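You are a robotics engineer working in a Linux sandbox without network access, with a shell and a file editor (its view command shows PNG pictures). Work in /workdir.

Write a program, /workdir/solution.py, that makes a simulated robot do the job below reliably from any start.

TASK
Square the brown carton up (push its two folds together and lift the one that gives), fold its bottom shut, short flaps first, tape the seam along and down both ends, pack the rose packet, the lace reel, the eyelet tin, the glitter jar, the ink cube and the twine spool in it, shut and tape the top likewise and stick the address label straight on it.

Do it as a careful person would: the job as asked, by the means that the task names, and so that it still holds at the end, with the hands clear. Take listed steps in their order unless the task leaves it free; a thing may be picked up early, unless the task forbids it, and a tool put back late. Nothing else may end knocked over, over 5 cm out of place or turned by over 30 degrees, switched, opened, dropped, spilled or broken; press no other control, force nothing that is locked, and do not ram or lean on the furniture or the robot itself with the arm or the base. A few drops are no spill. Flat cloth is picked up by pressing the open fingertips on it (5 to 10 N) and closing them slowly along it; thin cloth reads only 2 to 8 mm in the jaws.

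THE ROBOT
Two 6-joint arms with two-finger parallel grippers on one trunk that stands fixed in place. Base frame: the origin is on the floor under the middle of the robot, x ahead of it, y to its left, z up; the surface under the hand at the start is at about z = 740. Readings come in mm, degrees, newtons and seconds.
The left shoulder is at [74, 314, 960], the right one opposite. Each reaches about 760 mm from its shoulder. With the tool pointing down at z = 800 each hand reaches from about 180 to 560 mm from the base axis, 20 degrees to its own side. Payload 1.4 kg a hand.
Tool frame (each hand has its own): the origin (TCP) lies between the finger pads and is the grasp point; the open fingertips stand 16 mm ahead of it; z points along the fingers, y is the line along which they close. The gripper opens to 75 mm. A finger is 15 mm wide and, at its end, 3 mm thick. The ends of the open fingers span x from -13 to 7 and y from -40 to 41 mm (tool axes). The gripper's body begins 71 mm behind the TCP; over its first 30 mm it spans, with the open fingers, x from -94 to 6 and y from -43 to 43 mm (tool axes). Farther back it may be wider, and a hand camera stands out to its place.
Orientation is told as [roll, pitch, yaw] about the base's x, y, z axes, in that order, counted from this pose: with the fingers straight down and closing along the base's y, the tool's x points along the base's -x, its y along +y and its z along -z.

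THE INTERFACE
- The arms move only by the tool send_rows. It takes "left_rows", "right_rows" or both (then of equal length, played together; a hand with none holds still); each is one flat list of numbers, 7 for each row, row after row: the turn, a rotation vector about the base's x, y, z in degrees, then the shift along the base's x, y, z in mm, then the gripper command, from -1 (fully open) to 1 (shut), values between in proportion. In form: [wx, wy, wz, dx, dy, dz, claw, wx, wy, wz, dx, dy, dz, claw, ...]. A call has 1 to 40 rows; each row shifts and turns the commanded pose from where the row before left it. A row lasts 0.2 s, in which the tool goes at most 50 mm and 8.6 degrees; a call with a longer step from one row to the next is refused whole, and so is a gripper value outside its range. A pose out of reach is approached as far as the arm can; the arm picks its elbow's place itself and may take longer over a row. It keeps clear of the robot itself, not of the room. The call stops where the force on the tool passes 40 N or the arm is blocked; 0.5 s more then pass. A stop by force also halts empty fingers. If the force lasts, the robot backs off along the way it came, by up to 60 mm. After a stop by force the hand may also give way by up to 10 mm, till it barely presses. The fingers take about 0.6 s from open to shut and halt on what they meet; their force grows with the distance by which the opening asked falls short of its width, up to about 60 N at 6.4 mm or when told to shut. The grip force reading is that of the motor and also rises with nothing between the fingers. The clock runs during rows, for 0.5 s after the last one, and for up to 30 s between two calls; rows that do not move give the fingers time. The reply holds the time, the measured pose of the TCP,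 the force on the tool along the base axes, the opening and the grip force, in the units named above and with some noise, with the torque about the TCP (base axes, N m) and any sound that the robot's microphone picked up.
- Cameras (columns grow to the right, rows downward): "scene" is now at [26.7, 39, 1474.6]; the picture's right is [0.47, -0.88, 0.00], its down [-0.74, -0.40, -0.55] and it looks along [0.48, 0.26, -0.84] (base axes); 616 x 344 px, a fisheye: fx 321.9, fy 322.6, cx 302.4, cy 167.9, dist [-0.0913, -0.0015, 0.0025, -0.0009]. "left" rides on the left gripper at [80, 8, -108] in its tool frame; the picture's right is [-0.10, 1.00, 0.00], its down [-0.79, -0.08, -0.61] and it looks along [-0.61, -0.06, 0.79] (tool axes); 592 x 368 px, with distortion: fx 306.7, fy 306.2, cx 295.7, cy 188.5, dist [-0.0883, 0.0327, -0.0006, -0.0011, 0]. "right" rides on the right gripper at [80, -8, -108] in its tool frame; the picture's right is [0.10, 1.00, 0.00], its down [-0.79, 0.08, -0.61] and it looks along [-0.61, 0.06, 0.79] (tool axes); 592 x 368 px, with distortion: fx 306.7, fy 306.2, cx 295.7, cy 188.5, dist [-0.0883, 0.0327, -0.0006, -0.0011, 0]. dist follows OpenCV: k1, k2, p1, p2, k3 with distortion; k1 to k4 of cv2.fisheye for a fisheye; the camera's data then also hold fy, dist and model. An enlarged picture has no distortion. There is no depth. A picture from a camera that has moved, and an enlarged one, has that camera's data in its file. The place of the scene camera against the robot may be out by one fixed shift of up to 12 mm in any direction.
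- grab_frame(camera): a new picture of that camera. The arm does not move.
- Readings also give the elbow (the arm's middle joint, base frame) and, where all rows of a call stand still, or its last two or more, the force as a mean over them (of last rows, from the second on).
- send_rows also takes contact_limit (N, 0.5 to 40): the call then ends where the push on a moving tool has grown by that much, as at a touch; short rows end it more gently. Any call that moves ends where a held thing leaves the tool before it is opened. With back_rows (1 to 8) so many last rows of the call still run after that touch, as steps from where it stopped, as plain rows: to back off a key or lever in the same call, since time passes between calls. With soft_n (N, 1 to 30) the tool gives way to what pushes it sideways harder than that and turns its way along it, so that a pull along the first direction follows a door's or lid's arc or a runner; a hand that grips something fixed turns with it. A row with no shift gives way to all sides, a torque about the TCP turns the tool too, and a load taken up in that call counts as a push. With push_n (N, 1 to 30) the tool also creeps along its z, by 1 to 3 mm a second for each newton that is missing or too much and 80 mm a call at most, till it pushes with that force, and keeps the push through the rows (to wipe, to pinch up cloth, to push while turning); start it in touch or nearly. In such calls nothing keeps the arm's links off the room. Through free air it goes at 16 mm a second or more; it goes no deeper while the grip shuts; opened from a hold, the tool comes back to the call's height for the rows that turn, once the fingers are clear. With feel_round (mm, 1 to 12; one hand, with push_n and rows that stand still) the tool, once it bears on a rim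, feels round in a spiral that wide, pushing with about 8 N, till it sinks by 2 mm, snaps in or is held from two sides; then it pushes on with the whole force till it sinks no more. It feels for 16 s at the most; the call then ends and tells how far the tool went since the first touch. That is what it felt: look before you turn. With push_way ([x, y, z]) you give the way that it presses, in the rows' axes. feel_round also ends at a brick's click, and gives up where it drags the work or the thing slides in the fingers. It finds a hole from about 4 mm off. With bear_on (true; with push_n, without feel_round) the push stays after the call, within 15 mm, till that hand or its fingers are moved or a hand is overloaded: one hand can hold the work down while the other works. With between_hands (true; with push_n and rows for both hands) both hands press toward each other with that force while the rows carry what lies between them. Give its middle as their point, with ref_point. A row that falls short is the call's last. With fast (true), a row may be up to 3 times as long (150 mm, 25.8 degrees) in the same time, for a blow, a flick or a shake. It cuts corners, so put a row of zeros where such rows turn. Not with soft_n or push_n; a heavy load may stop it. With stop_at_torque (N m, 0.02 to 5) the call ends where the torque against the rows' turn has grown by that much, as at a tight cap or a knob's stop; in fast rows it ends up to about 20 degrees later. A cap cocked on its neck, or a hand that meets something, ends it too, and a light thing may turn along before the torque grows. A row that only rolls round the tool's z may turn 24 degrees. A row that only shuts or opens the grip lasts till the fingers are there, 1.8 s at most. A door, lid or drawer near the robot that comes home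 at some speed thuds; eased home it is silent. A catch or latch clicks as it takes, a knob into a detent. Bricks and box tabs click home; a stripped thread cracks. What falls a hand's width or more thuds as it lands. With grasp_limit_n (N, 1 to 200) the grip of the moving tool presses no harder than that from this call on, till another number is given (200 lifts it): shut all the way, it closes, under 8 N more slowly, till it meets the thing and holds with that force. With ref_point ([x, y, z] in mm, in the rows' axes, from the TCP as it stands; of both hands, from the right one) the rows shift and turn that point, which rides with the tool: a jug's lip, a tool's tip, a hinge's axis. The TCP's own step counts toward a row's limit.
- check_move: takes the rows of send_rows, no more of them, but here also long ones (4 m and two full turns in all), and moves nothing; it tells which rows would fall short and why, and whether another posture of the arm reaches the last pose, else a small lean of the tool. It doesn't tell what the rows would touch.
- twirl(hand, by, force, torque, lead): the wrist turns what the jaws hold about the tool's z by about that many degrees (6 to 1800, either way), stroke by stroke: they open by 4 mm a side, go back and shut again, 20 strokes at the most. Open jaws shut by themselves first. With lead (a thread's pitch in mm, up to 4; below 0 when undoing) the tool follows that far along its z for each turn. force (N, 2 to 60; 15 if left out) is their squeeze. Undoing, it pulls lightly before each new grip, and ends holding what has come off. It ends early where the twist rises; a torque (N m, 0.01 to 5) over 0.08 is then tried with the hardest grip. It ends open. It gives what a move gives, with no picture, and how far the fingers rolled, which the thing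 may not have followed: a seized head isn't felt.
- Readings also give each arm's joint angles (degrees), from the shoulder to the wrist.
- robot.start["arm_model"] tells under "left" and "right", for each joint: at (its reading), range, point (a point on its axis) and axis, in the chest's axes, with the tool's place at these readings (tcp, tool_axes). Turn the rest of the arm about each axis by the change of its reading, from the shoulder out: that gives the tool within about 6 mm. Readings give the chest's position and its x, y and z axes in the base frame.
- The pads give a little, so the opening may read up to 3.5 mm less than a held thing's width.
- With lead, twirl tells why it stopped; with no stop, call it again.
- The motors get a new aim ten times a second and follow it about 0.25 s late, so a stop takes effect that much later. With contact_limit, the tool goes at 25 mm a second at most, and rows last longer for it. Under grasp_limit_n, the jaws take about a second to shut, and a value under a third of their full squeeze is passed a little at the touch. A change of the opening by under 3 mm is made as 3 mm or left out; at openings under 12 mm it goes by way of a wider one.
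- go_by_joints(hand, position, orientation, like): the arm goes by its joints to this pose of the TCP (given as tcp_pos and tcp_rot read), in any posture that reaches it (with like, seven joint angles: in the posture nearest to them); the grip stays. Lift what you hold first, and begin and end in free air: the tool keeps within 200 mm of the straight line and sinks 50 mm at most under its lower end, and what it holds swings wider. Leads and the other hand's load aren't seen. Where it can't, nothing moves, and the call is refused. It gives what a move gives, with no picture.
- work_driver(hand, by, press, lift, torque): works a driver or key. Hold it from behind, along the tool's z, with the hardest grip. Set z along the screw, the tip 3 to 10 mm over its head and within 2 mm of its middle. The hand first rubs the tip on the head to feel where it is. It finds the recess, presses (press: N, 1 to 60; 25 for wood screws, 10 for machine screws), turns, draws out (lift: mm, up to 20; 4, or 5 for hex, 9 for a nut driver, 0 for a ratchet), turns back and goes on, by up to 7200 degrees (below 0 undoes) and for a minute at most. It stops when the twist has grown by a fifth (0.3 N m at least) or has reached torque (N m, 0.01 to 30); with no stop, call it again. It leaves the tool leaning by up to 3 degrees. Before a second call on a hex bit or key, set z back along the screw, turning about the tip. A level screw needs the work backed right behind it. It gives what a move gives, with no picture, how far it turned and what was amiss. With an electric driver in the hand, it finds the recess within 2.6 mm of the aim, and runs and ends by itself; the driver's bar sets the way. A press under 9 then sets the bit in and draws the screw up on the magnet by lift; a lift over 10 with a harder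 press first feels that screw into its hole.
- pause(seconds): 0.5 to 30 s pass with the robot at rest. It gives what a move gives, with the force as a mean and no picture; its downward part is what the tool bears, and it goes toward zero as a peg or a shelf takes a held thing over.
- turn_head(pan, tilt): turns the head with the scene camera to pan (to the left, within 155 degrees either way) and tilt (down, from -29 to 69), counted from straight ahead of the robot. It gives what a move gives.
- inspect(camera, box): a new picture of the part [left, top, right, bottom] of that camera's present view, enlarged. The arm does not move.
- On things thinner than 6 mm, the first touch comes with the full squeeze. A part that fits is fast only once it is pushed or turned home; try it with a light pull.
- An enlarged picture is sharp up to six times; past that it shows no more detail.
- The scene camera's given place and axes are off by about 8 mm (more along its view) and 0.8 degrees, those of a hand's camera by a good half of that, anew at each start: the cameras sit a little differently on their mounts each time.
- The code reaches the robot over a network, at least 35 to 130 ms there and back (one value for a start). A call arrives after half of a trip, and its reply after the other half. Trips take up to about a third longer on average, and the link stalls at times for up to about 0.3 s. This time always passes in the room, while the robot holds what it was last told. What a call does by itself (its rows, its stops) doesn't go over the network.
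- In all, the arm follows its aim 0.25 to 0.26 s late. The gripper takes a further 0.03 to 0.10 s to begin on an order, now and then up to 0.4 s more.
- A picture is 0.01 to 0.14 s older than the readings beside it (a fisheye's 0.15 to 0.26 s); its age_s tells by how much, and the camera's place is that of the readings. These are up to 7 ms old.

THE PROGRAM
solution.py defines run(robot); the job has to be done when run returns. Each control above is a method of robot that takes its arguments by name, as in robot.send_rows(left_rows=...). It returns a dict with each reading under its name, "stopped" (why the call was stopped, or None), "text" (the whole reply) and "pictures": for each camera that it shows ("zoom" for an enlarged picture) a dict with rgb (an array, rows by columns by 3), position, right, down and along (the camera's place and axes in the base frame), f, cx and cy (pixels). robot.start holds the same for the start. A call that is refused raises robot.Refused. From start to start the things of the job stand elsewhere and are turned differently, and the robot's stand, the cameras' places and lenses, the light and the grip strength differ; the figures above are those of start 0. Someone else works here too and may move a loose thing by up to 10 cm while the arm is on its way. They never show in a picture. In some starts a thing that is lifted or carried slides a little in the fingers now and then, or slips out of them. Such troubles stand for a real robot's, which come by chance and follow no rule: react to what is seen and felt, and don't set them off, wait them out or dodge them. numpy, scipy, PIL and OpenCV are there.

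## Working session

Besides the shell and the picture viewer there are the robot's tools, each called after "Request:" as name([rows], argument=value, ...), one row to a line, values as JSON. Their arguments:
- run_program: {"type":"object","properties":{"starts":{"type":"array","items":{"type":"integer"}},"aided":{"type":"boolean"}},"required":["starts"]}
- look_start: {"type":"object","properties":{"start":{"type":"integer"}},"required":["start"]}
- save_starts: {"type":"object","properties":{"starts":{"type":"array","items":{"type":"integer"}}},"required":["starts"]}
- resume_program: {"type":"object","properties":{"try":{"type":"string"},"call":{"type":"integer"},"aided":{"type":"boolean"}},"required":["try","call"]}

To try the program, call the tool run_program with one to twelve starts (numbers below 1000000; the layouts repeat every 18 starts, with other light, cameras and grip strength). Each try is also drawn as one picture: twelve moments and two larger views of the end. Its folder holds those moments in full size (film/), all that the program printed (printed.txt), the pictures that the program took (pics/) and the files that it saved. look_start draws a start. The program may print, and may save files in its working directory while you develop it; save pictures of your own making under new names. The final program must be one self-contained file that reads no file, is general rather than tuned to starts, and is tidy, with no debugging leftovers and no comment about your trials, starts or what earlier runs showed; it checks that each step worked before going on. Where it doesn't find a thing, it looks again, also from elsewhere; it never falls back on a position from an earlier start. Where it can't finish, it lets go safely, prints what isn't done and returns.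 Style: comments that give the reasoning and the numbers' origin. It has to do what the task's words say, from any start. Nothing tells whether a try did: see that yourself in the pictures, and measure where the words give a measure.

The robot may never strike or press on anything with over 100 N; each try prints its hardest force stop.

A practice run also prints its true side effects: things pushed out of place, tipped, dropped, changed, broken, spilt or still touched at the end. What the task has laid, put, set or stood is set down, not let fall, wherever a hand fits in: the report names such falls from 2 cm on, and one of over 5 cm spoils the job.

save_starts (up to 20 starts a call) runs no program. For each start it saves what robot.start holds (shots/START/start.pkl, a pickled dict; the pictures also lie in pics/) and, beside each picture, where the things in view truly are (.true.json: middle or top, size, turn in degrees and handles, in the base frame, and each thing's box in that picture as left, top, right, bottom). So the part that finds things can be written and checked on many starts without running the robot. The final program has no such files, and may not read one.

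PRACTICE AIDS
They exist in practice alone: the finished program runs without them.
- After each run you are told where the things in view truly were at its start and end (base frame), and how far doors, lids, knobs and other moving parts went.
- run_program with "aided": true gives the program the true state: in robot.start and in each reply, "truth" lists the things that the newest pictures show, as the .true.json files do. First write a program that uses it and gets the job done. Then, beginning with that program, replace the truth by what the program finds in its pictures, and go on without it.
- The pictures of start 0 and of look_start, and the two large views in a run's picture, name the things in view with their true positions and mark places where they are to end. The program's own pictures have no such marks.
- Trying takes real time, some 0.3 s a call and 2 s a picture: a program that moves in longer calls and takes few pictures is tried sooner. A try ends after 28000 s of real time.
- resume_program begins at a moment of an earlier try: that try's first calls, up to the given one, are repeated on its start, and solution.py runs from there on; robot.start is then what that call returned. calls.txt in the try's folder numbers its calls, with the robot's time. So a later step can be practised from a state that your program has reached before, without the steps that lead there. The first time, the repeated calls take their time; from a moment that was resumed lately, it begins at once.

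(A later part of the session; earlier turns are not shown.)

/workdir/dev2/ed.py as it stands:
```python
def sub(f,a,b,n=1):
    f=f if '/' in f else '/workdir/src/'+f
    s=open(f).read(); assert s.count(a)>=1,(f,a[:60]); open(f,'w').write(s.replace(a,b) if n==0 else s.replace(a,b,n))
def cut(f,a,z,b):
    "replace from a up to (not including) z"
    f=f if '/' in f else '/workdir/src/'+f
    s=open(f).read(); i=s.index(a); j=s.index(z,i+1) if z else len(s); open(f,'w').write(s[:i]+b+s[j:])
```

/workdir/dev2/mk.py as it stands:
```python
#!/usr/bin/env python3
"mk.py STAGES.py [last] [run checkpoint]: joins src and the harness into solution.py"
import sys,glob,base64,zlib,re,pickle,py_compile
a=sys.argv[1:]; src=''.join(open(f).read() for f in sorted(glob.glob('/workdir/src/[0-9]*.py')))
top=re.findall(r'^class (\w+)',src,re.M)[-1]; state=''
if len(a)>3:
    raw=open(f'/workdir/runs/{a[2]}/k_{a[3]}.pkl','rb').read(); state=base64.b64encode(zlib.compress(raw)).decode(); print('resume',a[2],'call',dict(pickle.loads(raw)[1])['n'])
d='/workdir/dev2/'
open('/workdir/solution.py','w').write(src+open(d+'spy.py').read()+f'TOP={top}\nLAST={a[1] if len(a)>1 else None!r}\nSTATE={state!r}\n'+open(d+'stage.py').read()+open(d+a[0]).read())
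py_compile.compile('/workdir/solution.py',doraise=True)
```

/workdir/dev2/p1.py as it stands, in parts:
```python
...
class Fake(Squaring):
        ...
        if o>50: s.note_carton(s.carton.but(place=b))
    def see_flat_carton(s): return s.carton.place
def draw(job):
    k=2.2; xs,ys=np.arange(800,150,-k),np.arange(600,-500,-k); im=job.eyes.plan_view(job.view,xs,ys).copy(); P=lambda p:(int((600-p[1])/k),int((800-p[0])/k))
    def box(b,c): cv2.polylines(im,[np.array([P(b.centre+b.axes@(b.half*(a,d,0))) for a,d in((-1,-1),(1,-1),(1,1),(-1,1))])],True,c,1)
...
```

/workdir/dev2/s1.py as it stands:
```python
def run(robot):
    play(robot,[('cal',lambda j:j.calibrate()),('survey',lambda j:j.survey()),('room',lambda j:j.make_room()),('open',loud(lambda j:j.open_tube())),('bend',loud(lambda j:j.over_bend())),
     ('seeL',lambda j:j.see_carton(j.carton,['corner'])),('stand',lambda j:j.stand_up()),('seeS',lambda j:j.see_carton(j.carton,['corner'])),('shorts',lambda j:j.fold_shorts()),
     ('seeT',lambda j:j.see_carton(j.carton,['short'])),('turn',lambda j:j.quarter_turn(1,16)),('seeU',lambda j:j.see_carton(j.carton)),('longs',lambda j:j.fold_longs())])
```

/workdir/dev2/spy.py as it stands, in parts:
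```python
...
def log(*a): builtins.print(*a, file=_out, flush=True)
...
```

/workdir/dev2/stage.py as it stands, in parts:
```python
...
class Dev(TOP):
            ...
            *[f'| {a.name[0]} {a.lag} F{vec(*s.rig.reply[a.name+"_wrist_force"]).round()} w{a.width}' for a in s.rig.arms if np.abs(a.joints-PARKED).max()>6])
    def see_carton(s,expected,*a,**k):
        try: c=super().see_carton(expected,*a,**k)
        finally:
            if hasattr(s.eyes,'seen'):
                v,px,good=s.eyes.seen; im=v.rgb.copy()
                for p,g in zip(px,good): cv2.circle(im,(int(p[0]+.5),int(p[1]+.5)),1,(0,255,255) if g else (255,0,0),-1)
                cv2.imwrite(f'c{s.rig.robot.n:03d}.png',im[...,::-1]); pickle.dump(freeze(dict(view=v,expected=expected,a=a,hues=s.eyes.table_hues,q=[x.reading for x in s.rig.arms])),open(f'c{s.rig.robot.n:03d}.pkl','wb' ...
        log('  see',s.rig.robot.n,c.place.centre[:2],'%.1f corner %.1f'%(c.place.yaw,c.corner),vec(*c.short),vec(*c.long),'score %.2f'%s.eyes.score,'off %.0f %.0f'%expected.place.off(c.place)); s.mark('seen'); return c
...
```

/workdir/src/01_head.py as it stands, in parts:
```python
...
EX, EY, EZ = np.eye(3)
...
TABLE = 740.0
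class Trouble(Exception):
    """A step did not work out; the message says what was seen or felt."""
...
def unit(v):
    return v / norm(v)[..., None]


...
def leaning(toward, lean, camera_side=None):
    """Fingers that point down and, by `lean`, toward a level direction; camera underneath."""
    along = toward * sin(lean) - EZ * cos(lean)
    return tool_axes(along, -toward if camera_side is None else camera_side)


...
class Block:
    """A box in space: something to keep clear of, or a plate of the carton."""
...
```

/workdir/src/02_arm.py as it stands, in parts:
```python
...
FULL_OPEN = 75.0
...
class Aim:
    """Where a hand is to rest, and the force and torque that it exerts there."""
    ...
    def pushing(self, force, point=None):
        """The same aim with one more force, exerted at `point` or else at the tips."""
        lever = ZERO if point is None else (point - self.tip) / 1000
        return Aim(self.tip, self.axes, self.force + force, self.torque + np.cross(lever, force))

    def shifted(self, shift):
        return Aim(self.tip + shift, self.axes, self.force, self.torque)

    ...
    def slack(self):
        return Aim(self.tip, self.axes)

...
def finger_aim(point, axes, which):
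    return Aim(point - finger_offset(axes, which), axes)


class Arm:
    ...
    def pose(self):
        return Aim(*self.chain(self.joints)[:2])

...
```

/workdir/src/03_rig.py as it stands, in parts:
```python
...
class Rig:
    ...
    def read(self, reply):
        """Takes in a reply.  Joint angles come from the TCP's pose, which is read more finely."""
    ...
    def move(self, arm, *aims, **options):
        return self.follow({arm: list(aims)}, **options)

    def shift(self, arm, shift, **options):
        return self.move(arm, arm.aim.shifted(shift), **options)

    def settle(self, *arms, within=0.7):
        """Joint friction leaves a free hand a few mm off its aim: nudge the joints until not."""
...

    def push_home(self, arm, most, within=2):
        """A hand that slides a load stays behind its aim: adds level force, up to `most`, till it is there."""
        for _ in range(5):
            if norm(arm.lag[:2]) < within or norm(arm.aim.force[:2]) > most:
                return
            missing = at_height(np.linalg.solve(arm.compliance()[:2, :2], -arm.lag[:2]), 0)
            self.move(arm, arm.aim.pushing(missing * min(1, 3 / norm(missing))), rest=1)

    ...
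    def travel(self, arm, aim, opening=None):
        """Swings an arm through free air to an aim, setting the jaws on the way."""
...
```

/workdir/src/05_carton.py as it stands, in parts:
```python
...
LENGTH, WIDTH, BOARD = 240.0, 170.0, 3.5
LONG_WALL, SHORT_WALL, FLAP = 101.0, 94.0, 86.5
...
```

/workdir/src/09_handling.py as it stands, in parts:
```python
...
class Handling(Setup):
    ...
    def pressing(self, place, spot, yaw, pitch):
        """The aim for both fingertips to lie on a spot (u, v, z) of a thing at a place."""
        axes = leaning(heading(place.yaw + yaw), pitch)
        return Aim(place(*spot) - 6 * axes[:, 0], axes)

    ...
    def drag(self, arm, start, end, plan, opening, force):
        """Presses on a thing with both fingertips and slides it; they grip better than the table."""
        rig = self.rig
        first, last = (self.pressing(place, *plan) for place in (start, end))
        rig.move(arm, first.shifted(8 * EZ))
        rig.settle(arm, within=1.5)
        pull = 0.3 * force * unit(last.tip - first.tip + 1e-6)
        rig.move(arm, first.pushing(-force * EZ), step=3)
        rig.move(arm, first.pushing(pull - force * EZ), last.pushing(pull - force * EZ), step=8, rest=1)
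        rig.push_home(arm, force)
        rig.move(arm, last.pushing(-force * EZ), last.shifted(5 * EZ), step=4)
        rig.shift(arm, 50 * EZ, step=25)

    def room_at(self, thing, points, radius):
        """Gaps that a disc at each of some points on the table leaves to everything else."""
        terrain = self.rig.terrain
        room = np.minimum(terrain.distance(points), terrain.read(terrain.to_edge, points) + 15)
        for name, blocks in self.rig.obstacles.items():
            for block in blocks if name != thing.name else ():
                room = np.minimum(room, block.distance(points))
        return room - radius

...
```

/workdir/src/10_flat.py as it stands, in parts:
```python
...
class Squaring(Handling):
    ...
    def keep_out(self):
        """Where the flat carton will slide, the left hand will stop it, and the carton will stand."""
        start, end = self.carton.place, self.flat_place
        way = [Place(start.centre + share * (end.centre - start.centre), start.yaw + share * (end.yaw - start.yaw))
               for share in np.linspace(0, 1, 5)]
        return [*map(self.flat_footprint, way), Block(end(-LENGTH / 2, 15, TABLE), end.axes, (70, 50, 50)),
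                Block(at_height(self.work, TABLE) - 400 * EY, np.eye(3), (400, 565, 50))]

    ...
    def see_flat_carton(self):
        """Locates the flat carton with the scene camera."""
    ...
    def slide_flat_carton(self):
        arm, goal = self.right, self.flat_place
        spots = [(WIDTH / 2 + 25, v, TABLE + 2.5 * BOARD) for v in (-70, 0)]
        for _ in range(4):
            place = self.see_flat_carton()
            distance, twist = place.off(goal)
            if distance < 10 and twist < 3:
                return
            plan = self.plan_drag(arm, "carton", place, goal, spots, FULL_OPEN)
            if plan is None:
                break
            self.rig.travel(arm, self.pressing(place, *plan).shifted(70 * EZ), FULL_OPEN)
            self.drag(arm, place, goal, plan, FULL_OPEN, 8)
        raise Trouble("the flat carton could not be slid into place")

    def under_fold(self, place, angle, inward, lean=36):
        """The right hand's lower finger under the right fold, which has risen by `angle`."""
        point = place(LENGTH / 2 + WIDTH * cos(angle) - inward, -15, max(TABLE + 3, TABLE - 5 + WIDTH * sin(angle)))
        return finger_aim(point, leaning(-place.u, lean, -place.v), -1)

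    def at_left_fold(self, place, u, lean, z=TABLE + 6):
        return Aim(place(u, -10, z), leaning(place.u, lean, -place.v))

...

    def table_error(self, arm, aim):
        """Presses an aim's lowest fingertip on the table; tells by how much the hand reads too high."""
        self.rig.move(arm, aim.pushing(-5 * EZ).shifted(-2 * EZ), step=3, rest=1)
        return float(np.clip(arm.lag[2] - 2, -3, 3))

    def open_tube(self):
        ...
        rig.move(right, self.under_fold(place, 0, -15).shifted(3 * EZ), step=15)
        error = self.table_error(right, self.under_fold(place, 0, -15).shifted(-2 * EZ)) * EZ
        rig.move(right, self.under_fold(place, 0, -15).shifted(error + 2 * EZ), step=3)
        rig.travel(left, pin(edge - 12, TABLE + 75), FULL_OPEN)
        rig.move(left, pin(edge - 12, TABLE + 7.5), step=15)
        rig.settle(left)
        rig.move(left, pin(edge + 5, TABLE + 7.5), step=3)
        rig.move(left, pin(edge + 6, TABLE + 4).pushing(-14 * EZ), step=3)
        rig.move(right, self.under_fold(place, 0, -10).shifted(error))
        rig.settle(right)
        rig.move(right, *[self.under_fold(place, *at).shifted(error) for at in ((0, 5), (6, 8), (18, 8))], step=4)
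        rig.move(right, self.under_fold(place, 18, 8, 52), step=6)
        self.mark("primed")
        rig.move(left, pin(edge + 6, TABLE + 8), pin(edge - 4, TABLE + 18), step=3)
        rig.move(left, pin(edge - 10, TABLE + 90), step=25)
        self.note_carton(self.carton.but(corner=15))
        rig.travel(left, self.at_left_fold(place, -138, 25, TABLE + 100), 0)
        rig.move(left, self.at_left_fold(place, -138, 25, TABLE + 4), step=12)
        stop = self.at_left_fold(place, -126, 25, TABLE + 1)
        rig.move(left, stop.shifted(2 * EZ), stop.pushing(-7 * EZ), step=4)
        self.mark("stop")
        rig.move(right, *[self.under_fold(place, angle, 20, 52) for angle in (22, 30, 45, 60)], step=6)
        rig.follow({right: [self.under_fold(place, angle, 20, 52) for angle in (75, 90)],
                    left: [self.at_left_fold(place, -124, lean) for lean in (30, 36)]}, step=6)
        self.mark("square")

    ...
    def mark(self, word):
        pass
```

View /tmp/a.png

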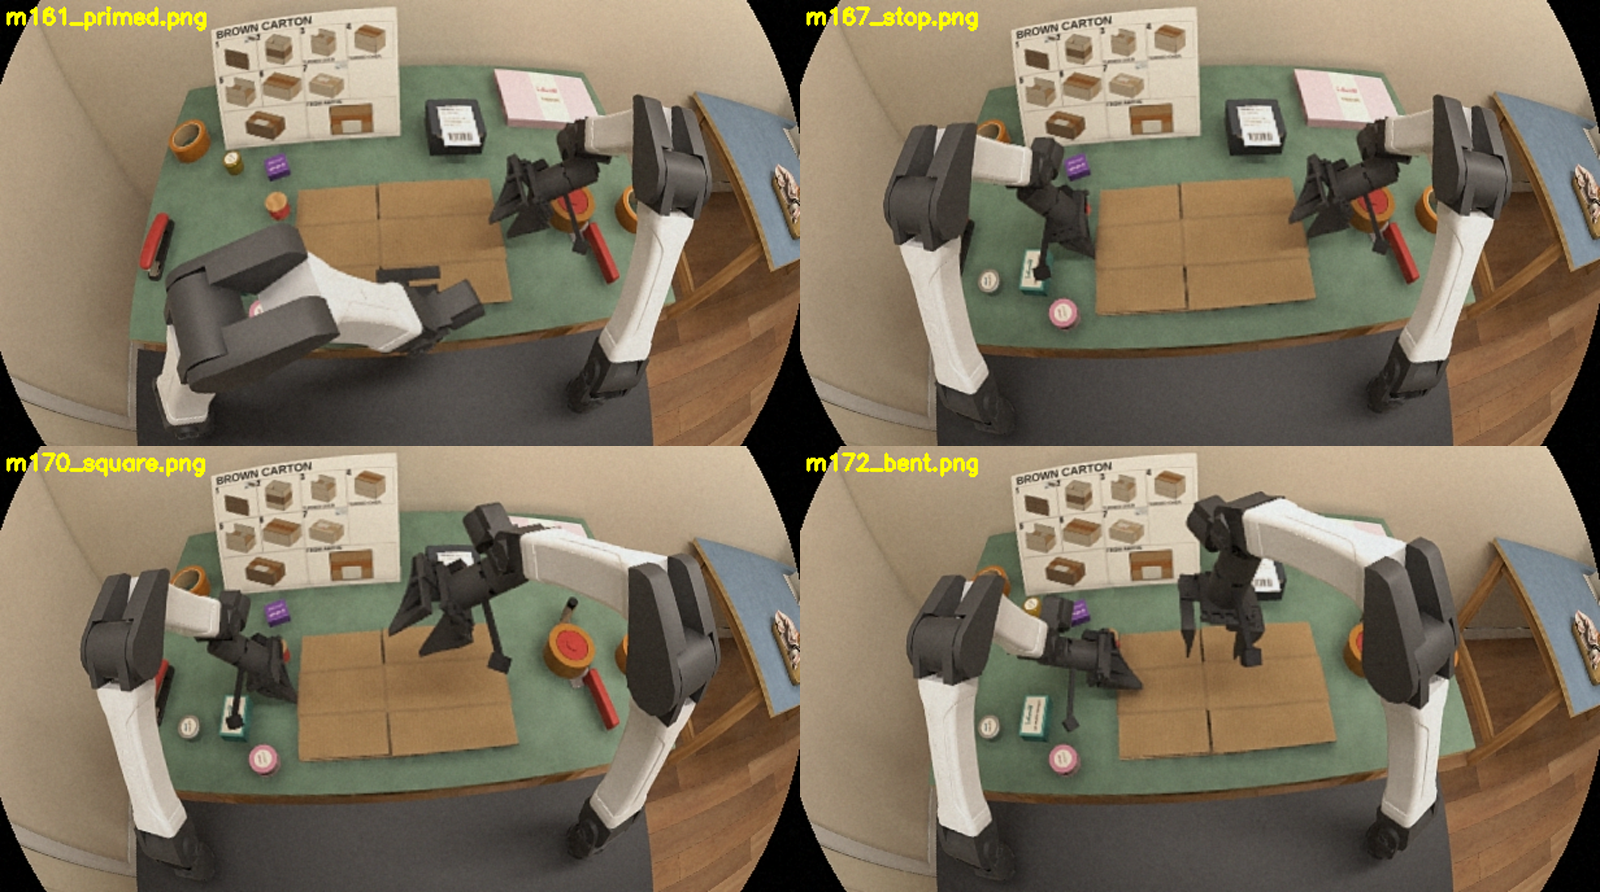

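```bash
cd /workdir/dev; cat e9.py; echo ------; cat e8.py | head -40; echo -----; sed -n 1,200p cal0.py | cut -c1-220 | head -150
```

```text
def run(robot):
    b=CBot(robot)
    b.tj('left',A(400,164,850),rpy(0,0,0),1); b.tgo('left',A(400,164,743),step=15); b.tgo('left',A(400,275,743),step=10);b.tby('left',[0,-10,0]);b.tby('left',[0,0,80])
    t=np.radians(40); R=frame(A(np.sin(t),0,-np.cos(t)),x=EY); o=39*R[:,1]+3*R[:,0]
    y=0
    RR=rpy(36,0,0); oR=39*RR[:,1]+3*RR[:,0]
    b.tj('left',A(262,y,830)+o,R,-1)
    exact(b,'left',A(260,y,746.5)+o,step=15); b.st('a',['left'])
    b.tby('left',[18,0,0],step=3); b.st('b',['left']); pin=(b.tip('left')-o)*[1,1,0]+[2,0,743.5]+o
    lgo(b,{'left':loaded('left',pin,R,A(0,0,-14),-1)},step=3); b.st('c',['left']); print(b.tip('left')-o)
    P=cframe(b)
    b.tj('right',P(310,-10,830)+oR,RR,-1); exact(b,'right',P(305,-10,743)+oR,step=12); b.tgo('right',P(286,-10,743)+oR,step=4); b.st('g',SIDE)
    for th in (6,18):
        a=np.radians(th); b.tgo('right',P(120+170*np.cos(a)-8,-10,735+170*np.sin(a))+oR,step=4); b.st(f'h{th}',SIDE,True)
    RR=rpy(52,0,0); oR=39*RR[:,1]+3*RR[:,0]
    b.tgo('right',P(120+170*np.cos(a)-8,-10,735+170*np.sin(a))+oR,RR,step=4,turn=3); b.st(f'h2',SIDE,True)
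    b.tgo('left',pin+[0,0,4],R,step=3); b.st('i',SIDE,True)
    b.tby('left',[-8,0,10],step=3); b.st('i2',SIDE,True)
    b.tby('left',[-5,0,70]); P=cframe(b); b.st('j')
    RL=rpy(-25,0,0)
    b.tj('left',P(-132,-10,850),RL,1); exact(b,'left',P(-132,-10,742),step=10); b.tby('left',[0,-6,0]);b.tby('left',[0,0,-7]); b.st('k',SIDE,True)
    P=cframe(b)
    for th in (22,30,45,60,75,90,100):
        a=np.radians(th); b.tplay({'right':b.tl('right',P(120+170*np.cos(a)-20,-10,735+170*np.sin(a))+oR,step=6),'left':b.tl('left',None,rpy(-25-max(0,th-60)*.5,0,0),turn=2)}); b.st(f'l{th}',SIDE,True)
    for d in (20,20,20,30,30):
        b.tby('right',[0,-d,0],step=6); b.st(f'm{d}',[],True)
    b.take(robot.pause(seconds=10)); b.st('n')
------
def run(robot):
    b=CBot(robot)
    b.tj('left',A(400,164,850),rpy(0,0,0),1); b.tgo('left',A(400,164,743),step=15); b.tgo('left',A(400,225,743),step=8);b.tby('left',[0,-10,0]);b.tby('left',[0,0,80])
    b.st('a',['left'])
    c=b.T('brown carton')['centre']; yA=c[1]+122; yC=c[1]-292; x=c[0]
    RL=frame(A(0,-.08,-1),x=-EY); RR=frame(A(0,-.05,-1),x=EY)
    b.tplay({'left':b.ts('left',A(x,yA+20,830),RL,1),'right':b.ts('right',A(x,yC-20,830),RR,1)})
    b.tplay({'left':b.tl('left',A(x,yA+20,741),step=12),'right':b.tl('right',A(x,yC-20,744),step=12)})
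    b.st('b',SIDE)
    def both(F,zA,zC,tag,pic=False):
        d=np.sqrt(412**2-(zC-zA)**2); u=unit(A(0,d,zA-zC))
        lgo(b,{'left':loaded('left',A(x,yA+7,zA),RL,-u*F),'right':loaded('right',A(x,yA-d-8,zC),RR,u*F)})
        b.st(tag,SIDE,pic); print('    ',tilt(b,'left'),tilt(b,'right'))
        w=b.T('brown carton left wall'); return w and w['now']>5
    for k,(F,zA,zC) in enumerate([(0,741,744),(5,741,744),(12,741,744),(12,741,765),(20,741,765),(26,741,765),(26,755,775),(29,755,775),(29,770,790)]):
        if both(F,zA,zC,f'c{k}',k>4): break
-----
def tau(h,q,load=0,at=None):
    p,Rt,P,Ax,Rs=chain(h,q)
    ms=[(1,1.47,(P[1]+P[2])/2),(2,.98,(P[2]+P[3])/2),(3,.47,(P[3]+P[4])/2),(4,.4,P[4]*.3+P[5]*.7),(5,.8,p-100*Rt[:,2]-35*Rt[:,0])]
    return np.array([sum(np.dot(Ax[i],np.cross(c-P[i],-9.81*m*EZ))/1000 for k,m,c in ms if k>=i) for i in range(6)])
WARN=[0]
OFF={'left':A(-0.07,0.07,-1.38,-0.33,-0.4,-0.88),'right':A(-0.26,0.83,-1.81,1.46,0.74,-0.28)}
SAG={'left':A(0,.04,.13,.45,.48,0),'right':A(0,0,.13,.58,.16,0)}
def to_true(h,p,R):
    q,_=ik(h,p,R); return fk(h,q+OFF[h]+SAG[h]*tau(h,q))
def to_read(h,p,R):
    q,m=ik(h,p,R); 
    if m<-1 and time.time()-WARN[0]>1: print('  unreachable',h,p,q,m); WARN[0]=time.time()
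    return fk(h,q-OFF[h]-SAG[h]*tau(h,q))
class CBot(Bot):
    def __init__(s,robot):
        Bot.__init__(s,robot); s.tc={h:to_true(h,*s.cmd[h]) for h in SIDE}
    def tplay(s,paths,**kw):
        ok=s.play({h:[(*to_read(h,p,R),c) for p,R,c in v] for h,v in paths.items()},**kw)
        for h,v in paths.items(): s.tc[h]=v[-1][:2] if ok else s.tp(h)
        return ok
    def tp(s,h): return to_true(h,*s.pose(h))
    def tl(s,h,tip=None,R=None,claw=None,step=30,turn=6,start=None,n=None):
        p0,R0=start or s.tc[h]; R=R0 if R is None else R
        tip=p0+16*R0[:,2] if tip is None else np.array(tip,float)
        return [(p-16*r[:,2],r,c) for p,r,c in s.line(h,tip,R,claw,step,turn,(p0+16*R0[:,2],R0),n)]
    def ts(s,h,tip,R,claw=None):
        return [(*to_true(h,p,r),c) for p,r,c in s.swing(h,*to_read(h,np.array(tip,float)-16*R[:,2],R),claw)]
    def tgo(s,h,tip=None,R=None,claw=None,step=30,turn=6,**kw): return s.tplay({h:s.tl(h,tip,R,claw,step,turn)},**kw)
    def tj(s,h,tip,R,claw=None,**kw): return s.tplay({h:s.ts(h,tip,R,claw)},**kw)
    def tip(s,h): p,R=s.tp(h); return p+16*R[:,2]
    def ctip(s,h): p,R=s.tc[h]; return p+16*R[:,2]
    def tby(s,h,d,**kw): return s.tgo(h,s.ctip(h)+np.array(d,float),**kw)
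    def st(s,tag='',hands=(),pic=False):
        if pic: s.pic('scene',tag=tag)
        else: s.take(s.r.grab_frame(camera='scene'))
        c=s.T('brown carton'); o=[tag,'t%.0f'%s.last['clock']]
        if c: o+=[c['centre'],c['yaw'],c['tilt']]
        o+=[''.join(w[0] for w in t['name'].split()[2:])+'=%g'%t['now'] for t in s.truth if t['name'].startswith('brown carton') and 'now' in t and (abs(t['now'])>2) and t['name'][13:] not in ('back wall','left wall')]
        for h in hands: o+=['|',h[0],s.tip(h),'e',s.tip(h)-s.ctip(h),'F',s.last[h+'_wrist_force'],'w',s.last[h+'_gripper_width']]
        print(*o)
PARK={h:fk(h,A(-65,0,85,80,90,0)) for h in SIDE}
def park(b,hands=SIDE):
    b.play({h:b.swing(h,*PARK[h]) for h in hands})
    for h in hands: b.tc[h]=to_true(h,*b.cmd[h])

import builtins
_out=open('out.txt','w')
def print(*a,**k): builtins.print(*a,file=_out,flush=True)
def jac(h,q,pt):
    p,R,P,Ax,_=chain(h,q)
    return np.array([np.r_[np.cross(Ax[i],pt-P[i])/1000,Ax[i]] for i in range(6)]).T
GIVE=A(.1,.1,.15,2.6,3.8,5)
def loaded(h,tip,R,F,claw=1):
    "true-frame command that rests at tip,R while the tip exerts F"
    q,m=ik(h,tip-16*R[:,2],R)
    if m<0: print('  unreachable',h,tip,q)
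    return (*fk(h,q+GIVE*(jac(h,q,tip)[:3].T@np.array(F,float))),claw)
def lgo(b,goals,step=8,**kw):
    return b.tplay({h:[(p,R,g[2]) for p,R,_ in b.line(h,g[0],g[1],None,step,3,b.tc[h])] for h,g in goals.items()},**kw)
def tilt(b,h): return to_rpy(b.tp(h)[1])
def exact(b,h,tip,R=None,tol=1.,**kw):
    tip=np.array(tip,float); b.tgo(h,tip,R,**kw)
    for _ in range(3):
        e=b.tip(h)-tip
        if np.abs(e).max()<tol: break
        b.tby(h,-e*.9)
def cframe(b):
    c=b.T('brown carton'); a=np.radians(c['yaw']); U=A(np.cos(a),np.sin(a),0); V=np.cross(EZ,U); O=A(*c['centre'][:2],0)
    return lambda u,v,z: O+u*U+v*V+z*EZ
def stand(b):
    "centre, long-axis yaw of the standing carton from the truth"
    b.take(b.r.grab_frame(camera='scene')); c=b.T('brown carton'); a=np.radians(c['yaw']); U=A(np.cos(a),np.sin(a),0)
    w=b.T('brown carton back wall')
    if w: C=(A(*c['centre'])+w['centre'])/2
    else: C=A(*c['centre'])+86.7*np.cross(EZ,U)*(1 if c['centre'][2]>850 else -1)
    return C*[1,1,0],U
def gun_tool(beta,flip): be=np.radians(beta); return frame(A(np.sin(be),0,-np.cos(be)),x=-EX*flip)
SEEN={'red tape gun':dict(handles=[[330,-449,769]],yaw=10)}
def gun(b):
    for cam in ('scene','right','left'):
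        b.take(b.r.grab_frame(camera=cam)); t=b.T('red tape gun')
        if t: SEEN['red tape gun']=t; print('gun',t['centre'],t['handles'],t['yaw'],t['tilt'],t['foot_top_z']); break
    t=SEEN['red tape gun']; return A(*t['handles'][0]),rot(EZ,t['yaw'])
def leaned(yaw,t):
    "tool leaning t deg toward heading yaw, camera underneath"
    d=rot(EZ,yaw)@EX; t=np.radians(t); return frame(d*np.sin(t)-EZ*np.cos(t),x=-d)
class Gun:
    "gun in the right hand; rel = (origin, axes) in the tool frame"
    ROLLER=A(234,-33,0); COM=A(125,10,-5)
    def __init__(s,b,rel): s.b=b; s.o,s.M=rel
    def now(s): p,R=s.b.tp('right'); return p+R@s.o,R@s.M
    def roller(s): O,G=s.now(); return O+G@s.ROLLER
    def cmd(s,roller,e,psi,F=(0,0,0)):
        G=rot(EZ,psi)@rot(EY,e)@rot(EX,90); O=roller-G@s.ROLLER; R=G@s.M.T; p=O-R@s.o
        q,m=ik('right',p,R)
        if m<0: print('  unreachable gun',q)
        t=jac('right',q,roller)[:3].T@np.array(F,float)+jac('right',q,O+G@s.COM)[:3].T@A(0,0,4.8)
        return (*fk('right',q+GIVE*t),1)
    def show(s,tag):
        O,G=s.now(); print('   ',tag,'roller',s.roller(),'e %.1f'%np.degrees(np.arcsin(-G[2,0])),'g3',G[:,2]*57.3,'F',s.b.last['right_wrist_force'],'w',s.b.last['right_gripper_width'])
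Rk=rpy(0.8,22.6,-115.6); pk,Rk=to_true('right',A(318.5,-356.2,770.7),Rk)
REL=(Rk.T@(A(299,-395,769)-pk),Rk.T@rot(EZ,64))
class Stroke:
    def __init__(s,b,rel,C,U,top):
        s.b=b; s.g=Gun(b,rel); s.C=C+top*EZ; s.U=U; s.N=np.cross(EZ,U); s.psi=np.degrees(np.arctan2(U[1],U[0])); s.dn=0; s.w=np.zeros(3); s.ref=b.pic('scene'); s.hold=None; s.share=.7
    def P(s,a,z): return s.C+a*s.U+z*EZ
    def to(s,a,z,e,F=(0,0),tag=None,step=6,gain=.6,tilt=0):
        b=s.b; r=s.P(a,z); p,R,_=s.g.cmd(r,e,s.psi,F[0]*s.U+F[1]*EZ); M=from_rvec(s.w+tilt*s.U)
        goal={'right':(r+M@(p-r)+s.dn*s.N,M@R,1)}
        if s.hold: goal['left']=loaded('left',s.hold[0],s.hold[1],-s.hold[2]*EZ-F[0]*s.U*s.share,s.hold[3])
        n=max(len(b.line(h,g[0],g[1],None,step,3,b.tc[h])) for h,g in goal.items())
        b.tplay({h:[(p,R,g[2]) for p,R,_ in b.line(h,g[0],g[1],start=b.tc[h],n=n)] for h,g in goal.items()})
        O,G=s.g.now(); d=s.g.roller()-s.C; err=np.degrees(np.cross(G[:,2],-s.N))+tilt*s.U; s.w+=gain*err; s.dn-=gain*(d@s.N)
        print('   %6.1f %5.1f %2d %-9s-> s %6.1f z %5.1f n %4.1f e %4.1f'%(a,z,e,F,d@s.U,d[2],d@s.N,np.degrees(np.arcsin(-G[2,0]))),'tilt',err[[0,2]],'F',b.last['right_wrist_force'],*(('L',b.tip('left')-s.hold[0],b.last[
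        if tag: b.zoom(s.g.roller()+[0,0,10],260,tag=tag,ref=s.ref)
def far_look(b,C,z,tag):
    R=frame(rot(EY,-20)@-EZ,x=rot(EZ,63)@EX); b.tj('left',A(C[0]+150,170,1000),R,-1); b.tgo('left',A(C[0]+200,C[1]+150,z),R); b.pic('left',tag=tag); b.tgo('left',A(C[0]+150,170,1000))
def sq(h,c,N,ph,out=0,al=32):
    s=SIDE[h]; a=np.radians(al); U=np.cross(N,EZ); d=rot(N,ph)@U
    R=frame(-s*N*np.cos(a)+d*np.sin(a),x=-s*N); return c+s*(88+out)*N+3*R[:,0],R
def sql(b,c,N,ph,F,step=8,out=0):
    goal={h:loaded(h,*sq(h,c,N,ph,out),-SIDE[h]*F*N,-1) for h in SIDE}
    n=max(len(b.line(h,g[0],g[1],None,step,4,b.tc[h])) for h,g in goal.items())
    return b.tplay({h:[(p,R,g[2]) for p,R,_ in b.line(h,g[0],g[1],start=b.tc[h],n=n)] for h,g in goal.items()})
def fresh(robot):
    b=CBot(robot)
    for h in SIDE:
        try: b.take(robot.go_by_joints(hand=h,position=b.last[h+'_tcp_pos'],orientation=b.last[h+'_tcp_rot']))
        except robot.Refused as e: print('refused',e)
    return b
def sq3(b,c,N,ph,F,step=8,out=0):
    goal={'right':loaded('right',*sq('right',c,N,ph,out,35),F*N,-.35),'left':loaded('left',*sq('left',c,N,75,out,40),-F*N,1)}
    n=max(len(b.line(h,g[0],g[1],None,step,4,b.tc[h])) for h,g in goal.items())
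    return b.tplay({h:[(p,R,g[2]) for p,R,_ in b.line(h,g[0],g[1],start=b.tc[h],n=n)] for h,g in goal.items()})
```

```bash
cd /workdir/dev2; cat > /tmp/e.py <<'E'
exec(open('/workdir/dev2/ed.py').read())
sub('03_rig.py','''    def push_home(self''','''    def bear(self, arm, aim, force):
        """Presses on a surface that should lie at an aim; tells how far off it was met.

        The wrist is soft in one way only, so a hand that is told to go into a surface presses
        far harder than meant.  Hence it touches lightly first and takes that place for its aim.
        """
        self.move(arm, aim.shifted(2 * unit(force)).pushing(3 * unit(force)), step=3, rest=1)
        self.move(arm, Aim(arm.pose.tip, aim.axes).pushing(force), step=6, rest=1)
        return arm.aim.tip - aim.tip

    def push_home(self''')
cut('09_handling.py','''        pull = 0.3 * force''','''    def room_at''','''        height = rig.bear(arm, first, -force * EZ)[2] * EZ
        pull = 0.4 * force * unit(last.tip - first.tip + 1e-6)
        rig.move(arm, *[aim.shifted(height).pushing(pull - force * EZ) for aim in (first, last)], step=8, rest=1)
        rig.push_home(arm, force)
        rig.lift_off(arm, 50 * EZ)

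''')
sub('03_rig.py','''    def push_home(self''','''    def lift_off(self, arm, shift):
        """Takes the force off a hand where it stands, so that it drags nothing along, and leaves."""
        here = Aim(arm.pose.tip, arm.aim.axes)
        self.move(arm, here, here.shifted(6 * unit(shift)), step=4)
        self.move(arm, here.shifted(shift), step=25)

    def push_home(self''')
sub('09_handling.py','''        return Aim(place(*spot) - 6 * axes[:, 0], axes)''','''        return Aim(place(*spot) - 7 * axes[:, 0], axes)''')
sub('10_flat.py','Block(end(-LENGTH / 2, 15, TABLE), end.axes, (70, 50, 50))','Block(end(-150, 30, TABLE), end.axes, (65, 65, 50))')
sub('10_flat.py','TABLE + 2.5 * BOARD) for','TABLE + 13) for')
cut('10_flat.py','''    def table_error''','''        rig.move(right, self.under_fold(place, 0, -10)''','''    def pin_lower_layer(self):
        """Sets a left fingertip on the lower long flap, which sticks out 3.5 mm from the short one above."""
        rig, arm, place = self.rig, self.left, self.carton.place
        edge = -SHORT_WALL / 2 - FLAP

        def pin(v, z):
            return finger_aim(place(35, v, z + 1), leaning(place.v, 38, -place.u), -1)

        rig.travel(arm, pin(edge - 14, TABLE + 75), FULL_OPEN)
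        rig.move(arm, pin(edge - 14, TABLE + 5), step=15)
        table = TABLE + rig.bear(arm, pin(edge - 14, TABLE), -5 * EZ)[2]
        for further in (0, 4, 8):
            # The tip goes into the gap between the layers, till it nudges the carton, and then down.
            rig.move(arm, arm.aim.slack(), pin(edge - 9 + further, table + 5.5), step=3)
            rig.settle(arm)
            rig.move(arm, pin(edge + 5 + further, table + 5.5), pin(edge + 7 + further, table + BOARD), step=2)
            if rig.bear(arm, arm.aim.shifted(1.5 * place.v), -14 * EZ)[2] > -1.7:
                return
        rig.lift_off(arm, 70 * EZ)
        raise Trouble("the finger does not get on the carton's lower layer")

    def open_tube(self):
        """Pushing the folds together only jams a tube that lies dead flat, so the right fold is
        first lifted a little while the lower layer is pinned; then the push raises it."""
        rig, left, right = self.rig, self.left, self.right
        place = self.carton.place
        rig.travel(right, self.under_fold(place, 0, -15).shifted(70 * EZ), FULL_OPEN)
        rig.move(right, self.under_fold(place, 0, -15).shifted(3 * EZ), step=15)
        error = rig.bear(right, self.under_fold(place, 0, -15).shifted(-2 * EZ), -4 * EZ)[2] * EZ
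        rig.move(right, self.under_fold(place, 0, -15).shifted(error + 2 * EZ), step=3)
        self.pin_lower_layer()
        self.mark("pinned")
''')
sub('10_flat.py','''        rig.move(left, pin(edge + 6, TABLE + 8), pin(edge - 4, TABLE + 18), step=3)
        rig.move(left, pin(edge - 10, TABLE + 90), step=25)
''','''        rig.move(left, left.aim.slack().shifted(4 * EZ), left.aim.slack().shifted(14 * EZ - 10 * place.v), step=3)
        rig.shift(left, 70 * EZ - 6 * place.v, step=25)
''')
sub('10_flat.py','''        stop = self.at_left_fold(place, -126, 25, TABLE + 1)
        rig.move(left, stop.shifted(2 * EZ), stop.pushing(-7 * EZ), step=4)
''','''        rig.move(left, self.at_left_fold(place, -126, 25, TABLE + 3), step=4)
        rig.bear(left, self.at_left_fold(place, -126, 25, TABLE + 1), -7 * EZ)
''')
sub('/workdir/dev2/stage.py','''    def see_carton(s,''','''    def see_flat_carton(s):
        p=super().see_flat_carton(); log('  flat',p.centre[:2],round(p.yaw,1),s.rig.robot.now.get('brown carton',{}).get('centre')); return p
    def see_carton(s,''')
E
python3 /tmp/e.py; ./mk.py s1.py longs 055_start0 survey
```

```text
resume 055_start0 call 78
```

Request:
resume_program(try="055_start0", call=78, aided=true)

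```text
start 0: the program ran to its end; ended at 286 s after 74 calls; force stops 1, the hardest at 44 N; side effects: order box right is still touched; order box back is still touched; order box left is still touched; picture: runs/058_start0/film.png
truly, at the start (base frame, mm): brown carton middle [405.0, 35.0, 742.0], turned -90.0 degrees; rose packet middle [387.0, 220.0, 757.0], turned 75.0 degrees; brown carton inside top [360.0, 35.0, 828.0], turned -90.0 degrees; lace reel middle [267.0, 219.0, 753.0], turned 16.0 degrees; eyelet tin middle [332.0, 386.0, 753.0], turned 11.0 degrees; glitter jar middle [620.0, 325.0, 759.0], turned 45.0 degrees; ink cube middle [603.0, 218.0, 752.0], turned 109.0 degrees; twine spool middle [607.0, 117.0, 759.0], turned -140.0 degrees; address label middle [640.0, -180.0, 815.0], turned -90.0 degrees; brown carton back bottom flap middle [311.0, -135.0, 752.0], turned to 0.0 degrees (shut 90.0, open 0.0); brown carton front bottom flap middle [311.0, 35.0, 742.0], turned to 0.0 degrees (shut 90.0, open 0.0); brown carton left bottom flap middle [315.0, 70.0, 749.0], turned to 0.0 degrees (shut 90.0, open 0.0); brown carton back wall middle [405.0, -135.0, 752.0], turned to 178.0 degrees (shut 90.0, open 0.0); brown carton left wall middle [405.0, 70.0, 749.0], turned to 2.0 degrees (shut 90.0, open 0.0); brown carton back top flap middle [499.0, -135.0, 752.0], turned to 0.0 degrees (shut 90.0, open 0.0); second stapler arm middle [417.0, 485.0, 781.0], turned to -0.0 degrees (shut 0.0, open 9.0)
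truly, at the end (base frame, mm): brown carton middle [398.0, 64.0, 798.0], turned -88.0 degrees; rose packet middle [439.0, 373.0, 757.0], turned 11.0 degrees; brown carton inside top [353.0, 102.0, 875.0], turned -88.0 degrees; lace reel middle [267.0, 219.0, 753.0], turned 16.0 degrees; eyelet tin middle [332.0, 386.0, 753.0], turned 11.0 degrees; glitter jar middle [620.0, 325.0, 759.0], turned 45.0 degrees; ink cube middle [603.0, 218.0, 752.0], turned 109.0 degrees; twine spool middle [471.0, 277.0, 759.0], turned -124.0 degrees; address label middle [640.0, -180.0, 815.0], turned -90.0 degrees; brown carton right wall middle [402.0, -78.0, 931.0], turned to 39.0 degrees (shut 90.0, open 0.0); brown carton back wall middle [400.0, -3.0, 957.0], turned to 141.0 degrees (shut 90.0, open 0.0); brown carton right bottom flap middle [312.0, -80.0, 932.0], turned to -0.1 degrees (shut 90.0, open 0.0); brown carton left wall middle [396.0, 139.0, 823.0], turned to 39.0 degrees (shut 90.0, open 0.0); brown carton back bottom flap middle [307.0, -6.0, 957.0], turned to 0.4 degrees (shut 90.0, open 0.0); brown carton left bottom flap middle [306.0, 136.0, 824.0], turned to 0.6 degrees (shut 90.0, open 0.0); brown carton back top flap middle [494.0, 0.0, 956.0], turned to 0.0 degrees (shut 90.0, open 0.0)
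truly, parts that move: brown carton back bottom flap turns from 90 (shut) to 0 (open) degrees: 0 at the start, 0 to 0.4 on the way, 0.4 at the end; brown carton front bottom flap turns from 90 (shut) to 0 (open) degrees: 0 at the start, -0.1 to 0 on the way, -0.1 at the end; brown carton left bottom flap turns from 90 (shut) to 0 (open) degrees: 0 at the start, -0.1 to 0.9 on the way, 0.6 at the end; brown carton back wall turns from 90 (shut) to 0 (open) degrees: 178 at the start, 141 to 178 on the way, 141 at the end; brown carton left wall turns from 90 (shut) to 0 (open) degrees: 2 at the start, 2 to 39 on the way, 39 at the end; brown carton back top flap turns from 90 (shut) to 0 (open) degrees: 0 at the start, 0 to 0 on the way, 0 at the end; second stapler arm turns from 0 (shut) to 9 (open) degrees: -0 at the start, -0 to -0 on the way, -0 at the end; brown carton left top flap turns from 90 (shut) to 0 (open) degrees: 0 at the start, 0 to 0 on the way, 0 at the end
```

```bash
cd /workdir; cat runs/058_start0/out.txt
```

```text
  pick twine spool left 30 True 45.2 score 0.80 85
  put [473. 272.]
  pick rose packet left 0 True 50.8 score 0.77 96
  put [441. 368.]
  flat [403.5  31. ] -90.7 [405.0, 35.0, 742.0]
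  drag [403.5  31. ] -90.7 [390.  30.] -90.0 (((110.0, -70, 753.0), np.float64(134.8000732889757), 20), 75.0, 8)
    f 106 r [337.  -73.6 763.4] F[0. 0. 0.] lag[-1.5 -0.9  0.2] read[-0.  0.  2.] w75.0
    f 107 r [337.  -73.6 763.4] F[0. 0. 0.] lag[-0.6 -0.4 -0.6] read[-1. -2.  1.] w75.0
    f 108 r [337.  -73.6 753.4] F[ 0.  0. -3.] lag[-0.4 -0.8  2.2] read[-3. -2.  9.] w75.0
    f 109 r [336.6 -74.5 755.6] F[ 0.  0. -8.] lag[0.7 0.6 0.9] read[0. 1. 7.] w75.0
    f 110 r [324.7 -75.4 755.6] F[-3.2 -0.4 -8. ] lag[8.1 3.6 1. ] read[ 2. -1.  6.] w75.0
    f 111 r [324.7 -75.4 755.6] F[-5.6 -1.3 -8. ] lag[6.9 3.4 1.1] read[5. 2. 8.] w75.0
    f 112 r [324.7 -75.4 755.6] F[-7.7 -2.1 -8. ] lag[0.7 1.7 1.3] read[ 3.  0. 11.] w75.0
    f 113 r [325.4 -73.7 762.8] F[0. 0. 0.] lag[ 0.5  0.9 -2.1] read[ 1.  1. -1.] w75.0
    f 114 r [325.4 -73.7 806.8] F[0. 0. 0.] lag[-0.6 -0.5 -1.3] read[-1.  0. -2.] w75.0
  flat [390.8  30.4] -90.1 [392.0, 34.0, 742.0]
== room call 117 t217
    f 119 r [ 372.1 -243.   768.9] F[0. 0. 0.] lag[-0.5 -1.  -0.1] read[-1.  0.  2.] w75.0
    f 120 r [ 372.1 -243.   761.9] F[ 0.  0. -3.] lag[-0.3 -1.1  1.9] read[-1. -2. 10.] w74.8
    f 121 r [ 371.9 -244.1  763.9] F[ 0.  0. -4.] lag[-0.1  0.3  0.7] read[ 2. -1.  8.] w74.8
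    f 122 r [ 372.1 -243.   767.9] F[0. 0. 0.] lag[ 0.4  0.2 -0.5] read[ 3. -2. -1.] w75.0
    f 124 l [274.   -1.4 770. ] F[0. 0. 0.] lag[ 1.5 -2.  -1.8] read[-1.  0.  1.] w74.8
    f 125 l [274.   -1.4 763. ] F[ 0.  0. -3.] lag[ 1.4 -0.4  2. ] read[-3.  2. 12.] w74.5
    f 126 l [275.4  -1.8 765. ] F[ 0.  0. -5.] lag[ 0.4 -0.3  0.7] read[-3.  0.  9.] w74.5
    f 127 l [279.   -1.4 770.5] F[0. 0. 0.] lag[ 0.1  0.8 -2.4] read[-0. -0. -1.] w74.8
    f 128 l [279.   -1.4 770.5] F[0. 0. 0.] lag[-0.1 -1.4 -0.4] read[ 0. -2. -2.] w74.8
    f 129 l [279.   -1.4 770.5] F[0. 0. 0.] lag[ 0.3 -0.6 -0.5] read[ 0. -2. -1.] w74.8
    f 130 l [279.   -1.4 770.5] F[0. 0. 0.] lag[0.  0.7 0. ] read[-1. -5. -3.] w74.8
    f 131 l [279.   -1.4 770.5] F[0. 0. 0.] lag[ 0.5 -0.3  0.5] read[-0.  0.  0.] w74.8
    f 132 l [295.   -1.4 768.5] F[0. 0. 0.] lag[-0.3  0.2  2.5] read[-1. -1. -0.] w74.8
    f 133 l [296.5  -1.4 766.5] F[ 0.  0. -3.] lag[-1.2 -0.8  2.2] read[-2. -3.  4.] w74.8
    f 134 l [295.3  -2.2 768.7] F[  0.   0. -14.] lag[-1.1 -1.5 -0. ] read[-1. -1. 12.] w74.0
  @ pinned 135 t248 [396.0, 33.0, 742.0] -90.0 0 | l [-1.1 -1.5 -0. ] F[-1. -1. 12.] w74.0 | r [-0.   0.5 -0.7] F[0. 1. 0.] w75.0
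    f 136 r [ 372.2 -238.   765.9] F[0. 0. 0.] lag[ 0.4 -0.1 -0.4] read[-0. -0.  1.] w75.0
    f 137 r [ 372.2 -211.7  810.4] F[0. 0. 0.] lag[ 0.  -7.7 -7.5] read[ 0. -3. -5.] w75.0
    f 138 r [ 372.2 -219.3  818.3] F[0. 0. 0.] lag[ 0.6 -6.4 -6.7] read[ 4. -4. -3.] w75.0
  @ primed 139 t255 [397.0, 34.0, 743.0] -90.0 1 lw=14.4 | l [-0.7 -1.7  0.2] F[ 1.  2. 10.] w74.2 | r [ 0.6 -6.4 -6.7] F[ 4. -4. -3.] w75.0
    f 140 l [285.3  -2.2 782.7] F[0. 0. 0.] lag[0.  0.3 0.1] read[ 1. -0. -0.] w74.8
    f 141 l [279.3  -2.2 852.7] F[0. 0. 0.] lag[ 0.1  4.6 -0.9] read[-0.  2. -1.] w74.8
    f 143 l [381.2 168.4 744. ] F[0. 0. 0.] lag[-0.4 -0.5 -1.8] read[-1.  0.  1.] w0.0
    f 144 l [381.1 156.4 743. ] F[0. 0. 0.] lag[-0.1  0.7 -1.5] read[-2.  2.  0.] w0.0
    f 145 l [381.1 156.4 739. ] F[ 0.  0. -3.] lag[-0.8  0.5  2. ] read[ 1.  3. 11.] w0.0
    f 146 l [380.3 156.9 741. ] F[ 0.  0. -7.] lag[-0.  -0.3  0.4] read[ 3.  2. 12.] w0.0
  @ stop 147 t271 [395.0, 41.0, 751.0] -89.0 5 lw=4.8 | l [-0.  -0.3  0.4] F[ 3.  2. 12.] w0.0 | r [ 0.6 -3.3 -3.4] F[ 1. -1. -1.] w75.0
    f 148 r [ 372.4 -130.6  913. ] F[0. 0. 0.] lag[-0.4 -3.2 -1.6] read[ 1. -2. -2.] w75.0
    f 149 r [372.6 -45.6 935.7] F[0. 0. 0.] lag[ -7.3 -42.8 -35. ] read[ -3. -22.   6.] w75.0 l [381.1 154.4 746. ] F[0. 0. 0.] lag[ 0.7 12.2 -4.7] read[0. 8. 6.] w0.0
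  @ square 150 t280 [393.0, 55.0, 774.0] -91.0 15 lw=35.6 | l [ 0.7 12.2 -4.7] F[0. 8. 6.] w0.0 | r [ -7.3 -42.8 -35. ] F[ -3. -22.   6.] w75.0
== open call 150 t280
   ! stopped 151 stopped in row 23 (right hand): the force on the tool passed its limit at 44 N (the readings are fro
    f 151 r [376.1 -50.3 948.8] F[0. 0. 0.] lag[0. 0. 0.] read[ -1. -10.  13.] w75.0 l [382.  167.6 741.2] F[0. 0. 0.] lag[0. 0. 0.] read[2. 4. 4.] w0.0
, in over_bend
    rig.follow({right: [self.on_top_wall(place, angle, 12, above) for angle, _, above in stages],
    ~~~~~~~~~~^^^^^^^^^^^^^^^^^^^^^^^^^^^^^^^^^^^^^^^^^^^^^^^^^^^^^^^^^^^^^^^^^^^^^^^^^^^^^^^^^^^
                left: [self.at_left_fold(place, -122 - 172 * cos(angle), lean) for angle, lean, _ in stages]}, step=6)
                ^^^^^^^^^^^^^^^^^^^^^^^^^^^^^^^^^^^^^^^^^^^^^^^^^^^^^^^^^^^^^^^^^^^^^^^^^^^^^^^^^^^^^^^^^^^^^^^^^^^^^^
  File "solution.py", line 1838, in follow
    try: return _follow(s,paths,**k)
                ~~~~~~~^^^^^^^^^^^^^
  File "solution.py", line 419, in follow
    raise Trouble(f"a move was cut short ({self.reply['stopped'] or 'out of reach'})")
<run_path>.Trouble: a move was cut short (stopped in row 23 (right hand): the force on the tool passed its limit at 44 N (the readings are from after the stop); the commanded pose is now the measured one)

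  @ fail 152 t286 [398.0, 64.0, 798.0] -88.0 27 lw=39 | l [0. 0. 0.] F[2. 4. 4.] w0.0 | r [0. 0. 0.] F[ -1. -10.  13.] w75.0
== fail call 152 t286
real 204
```

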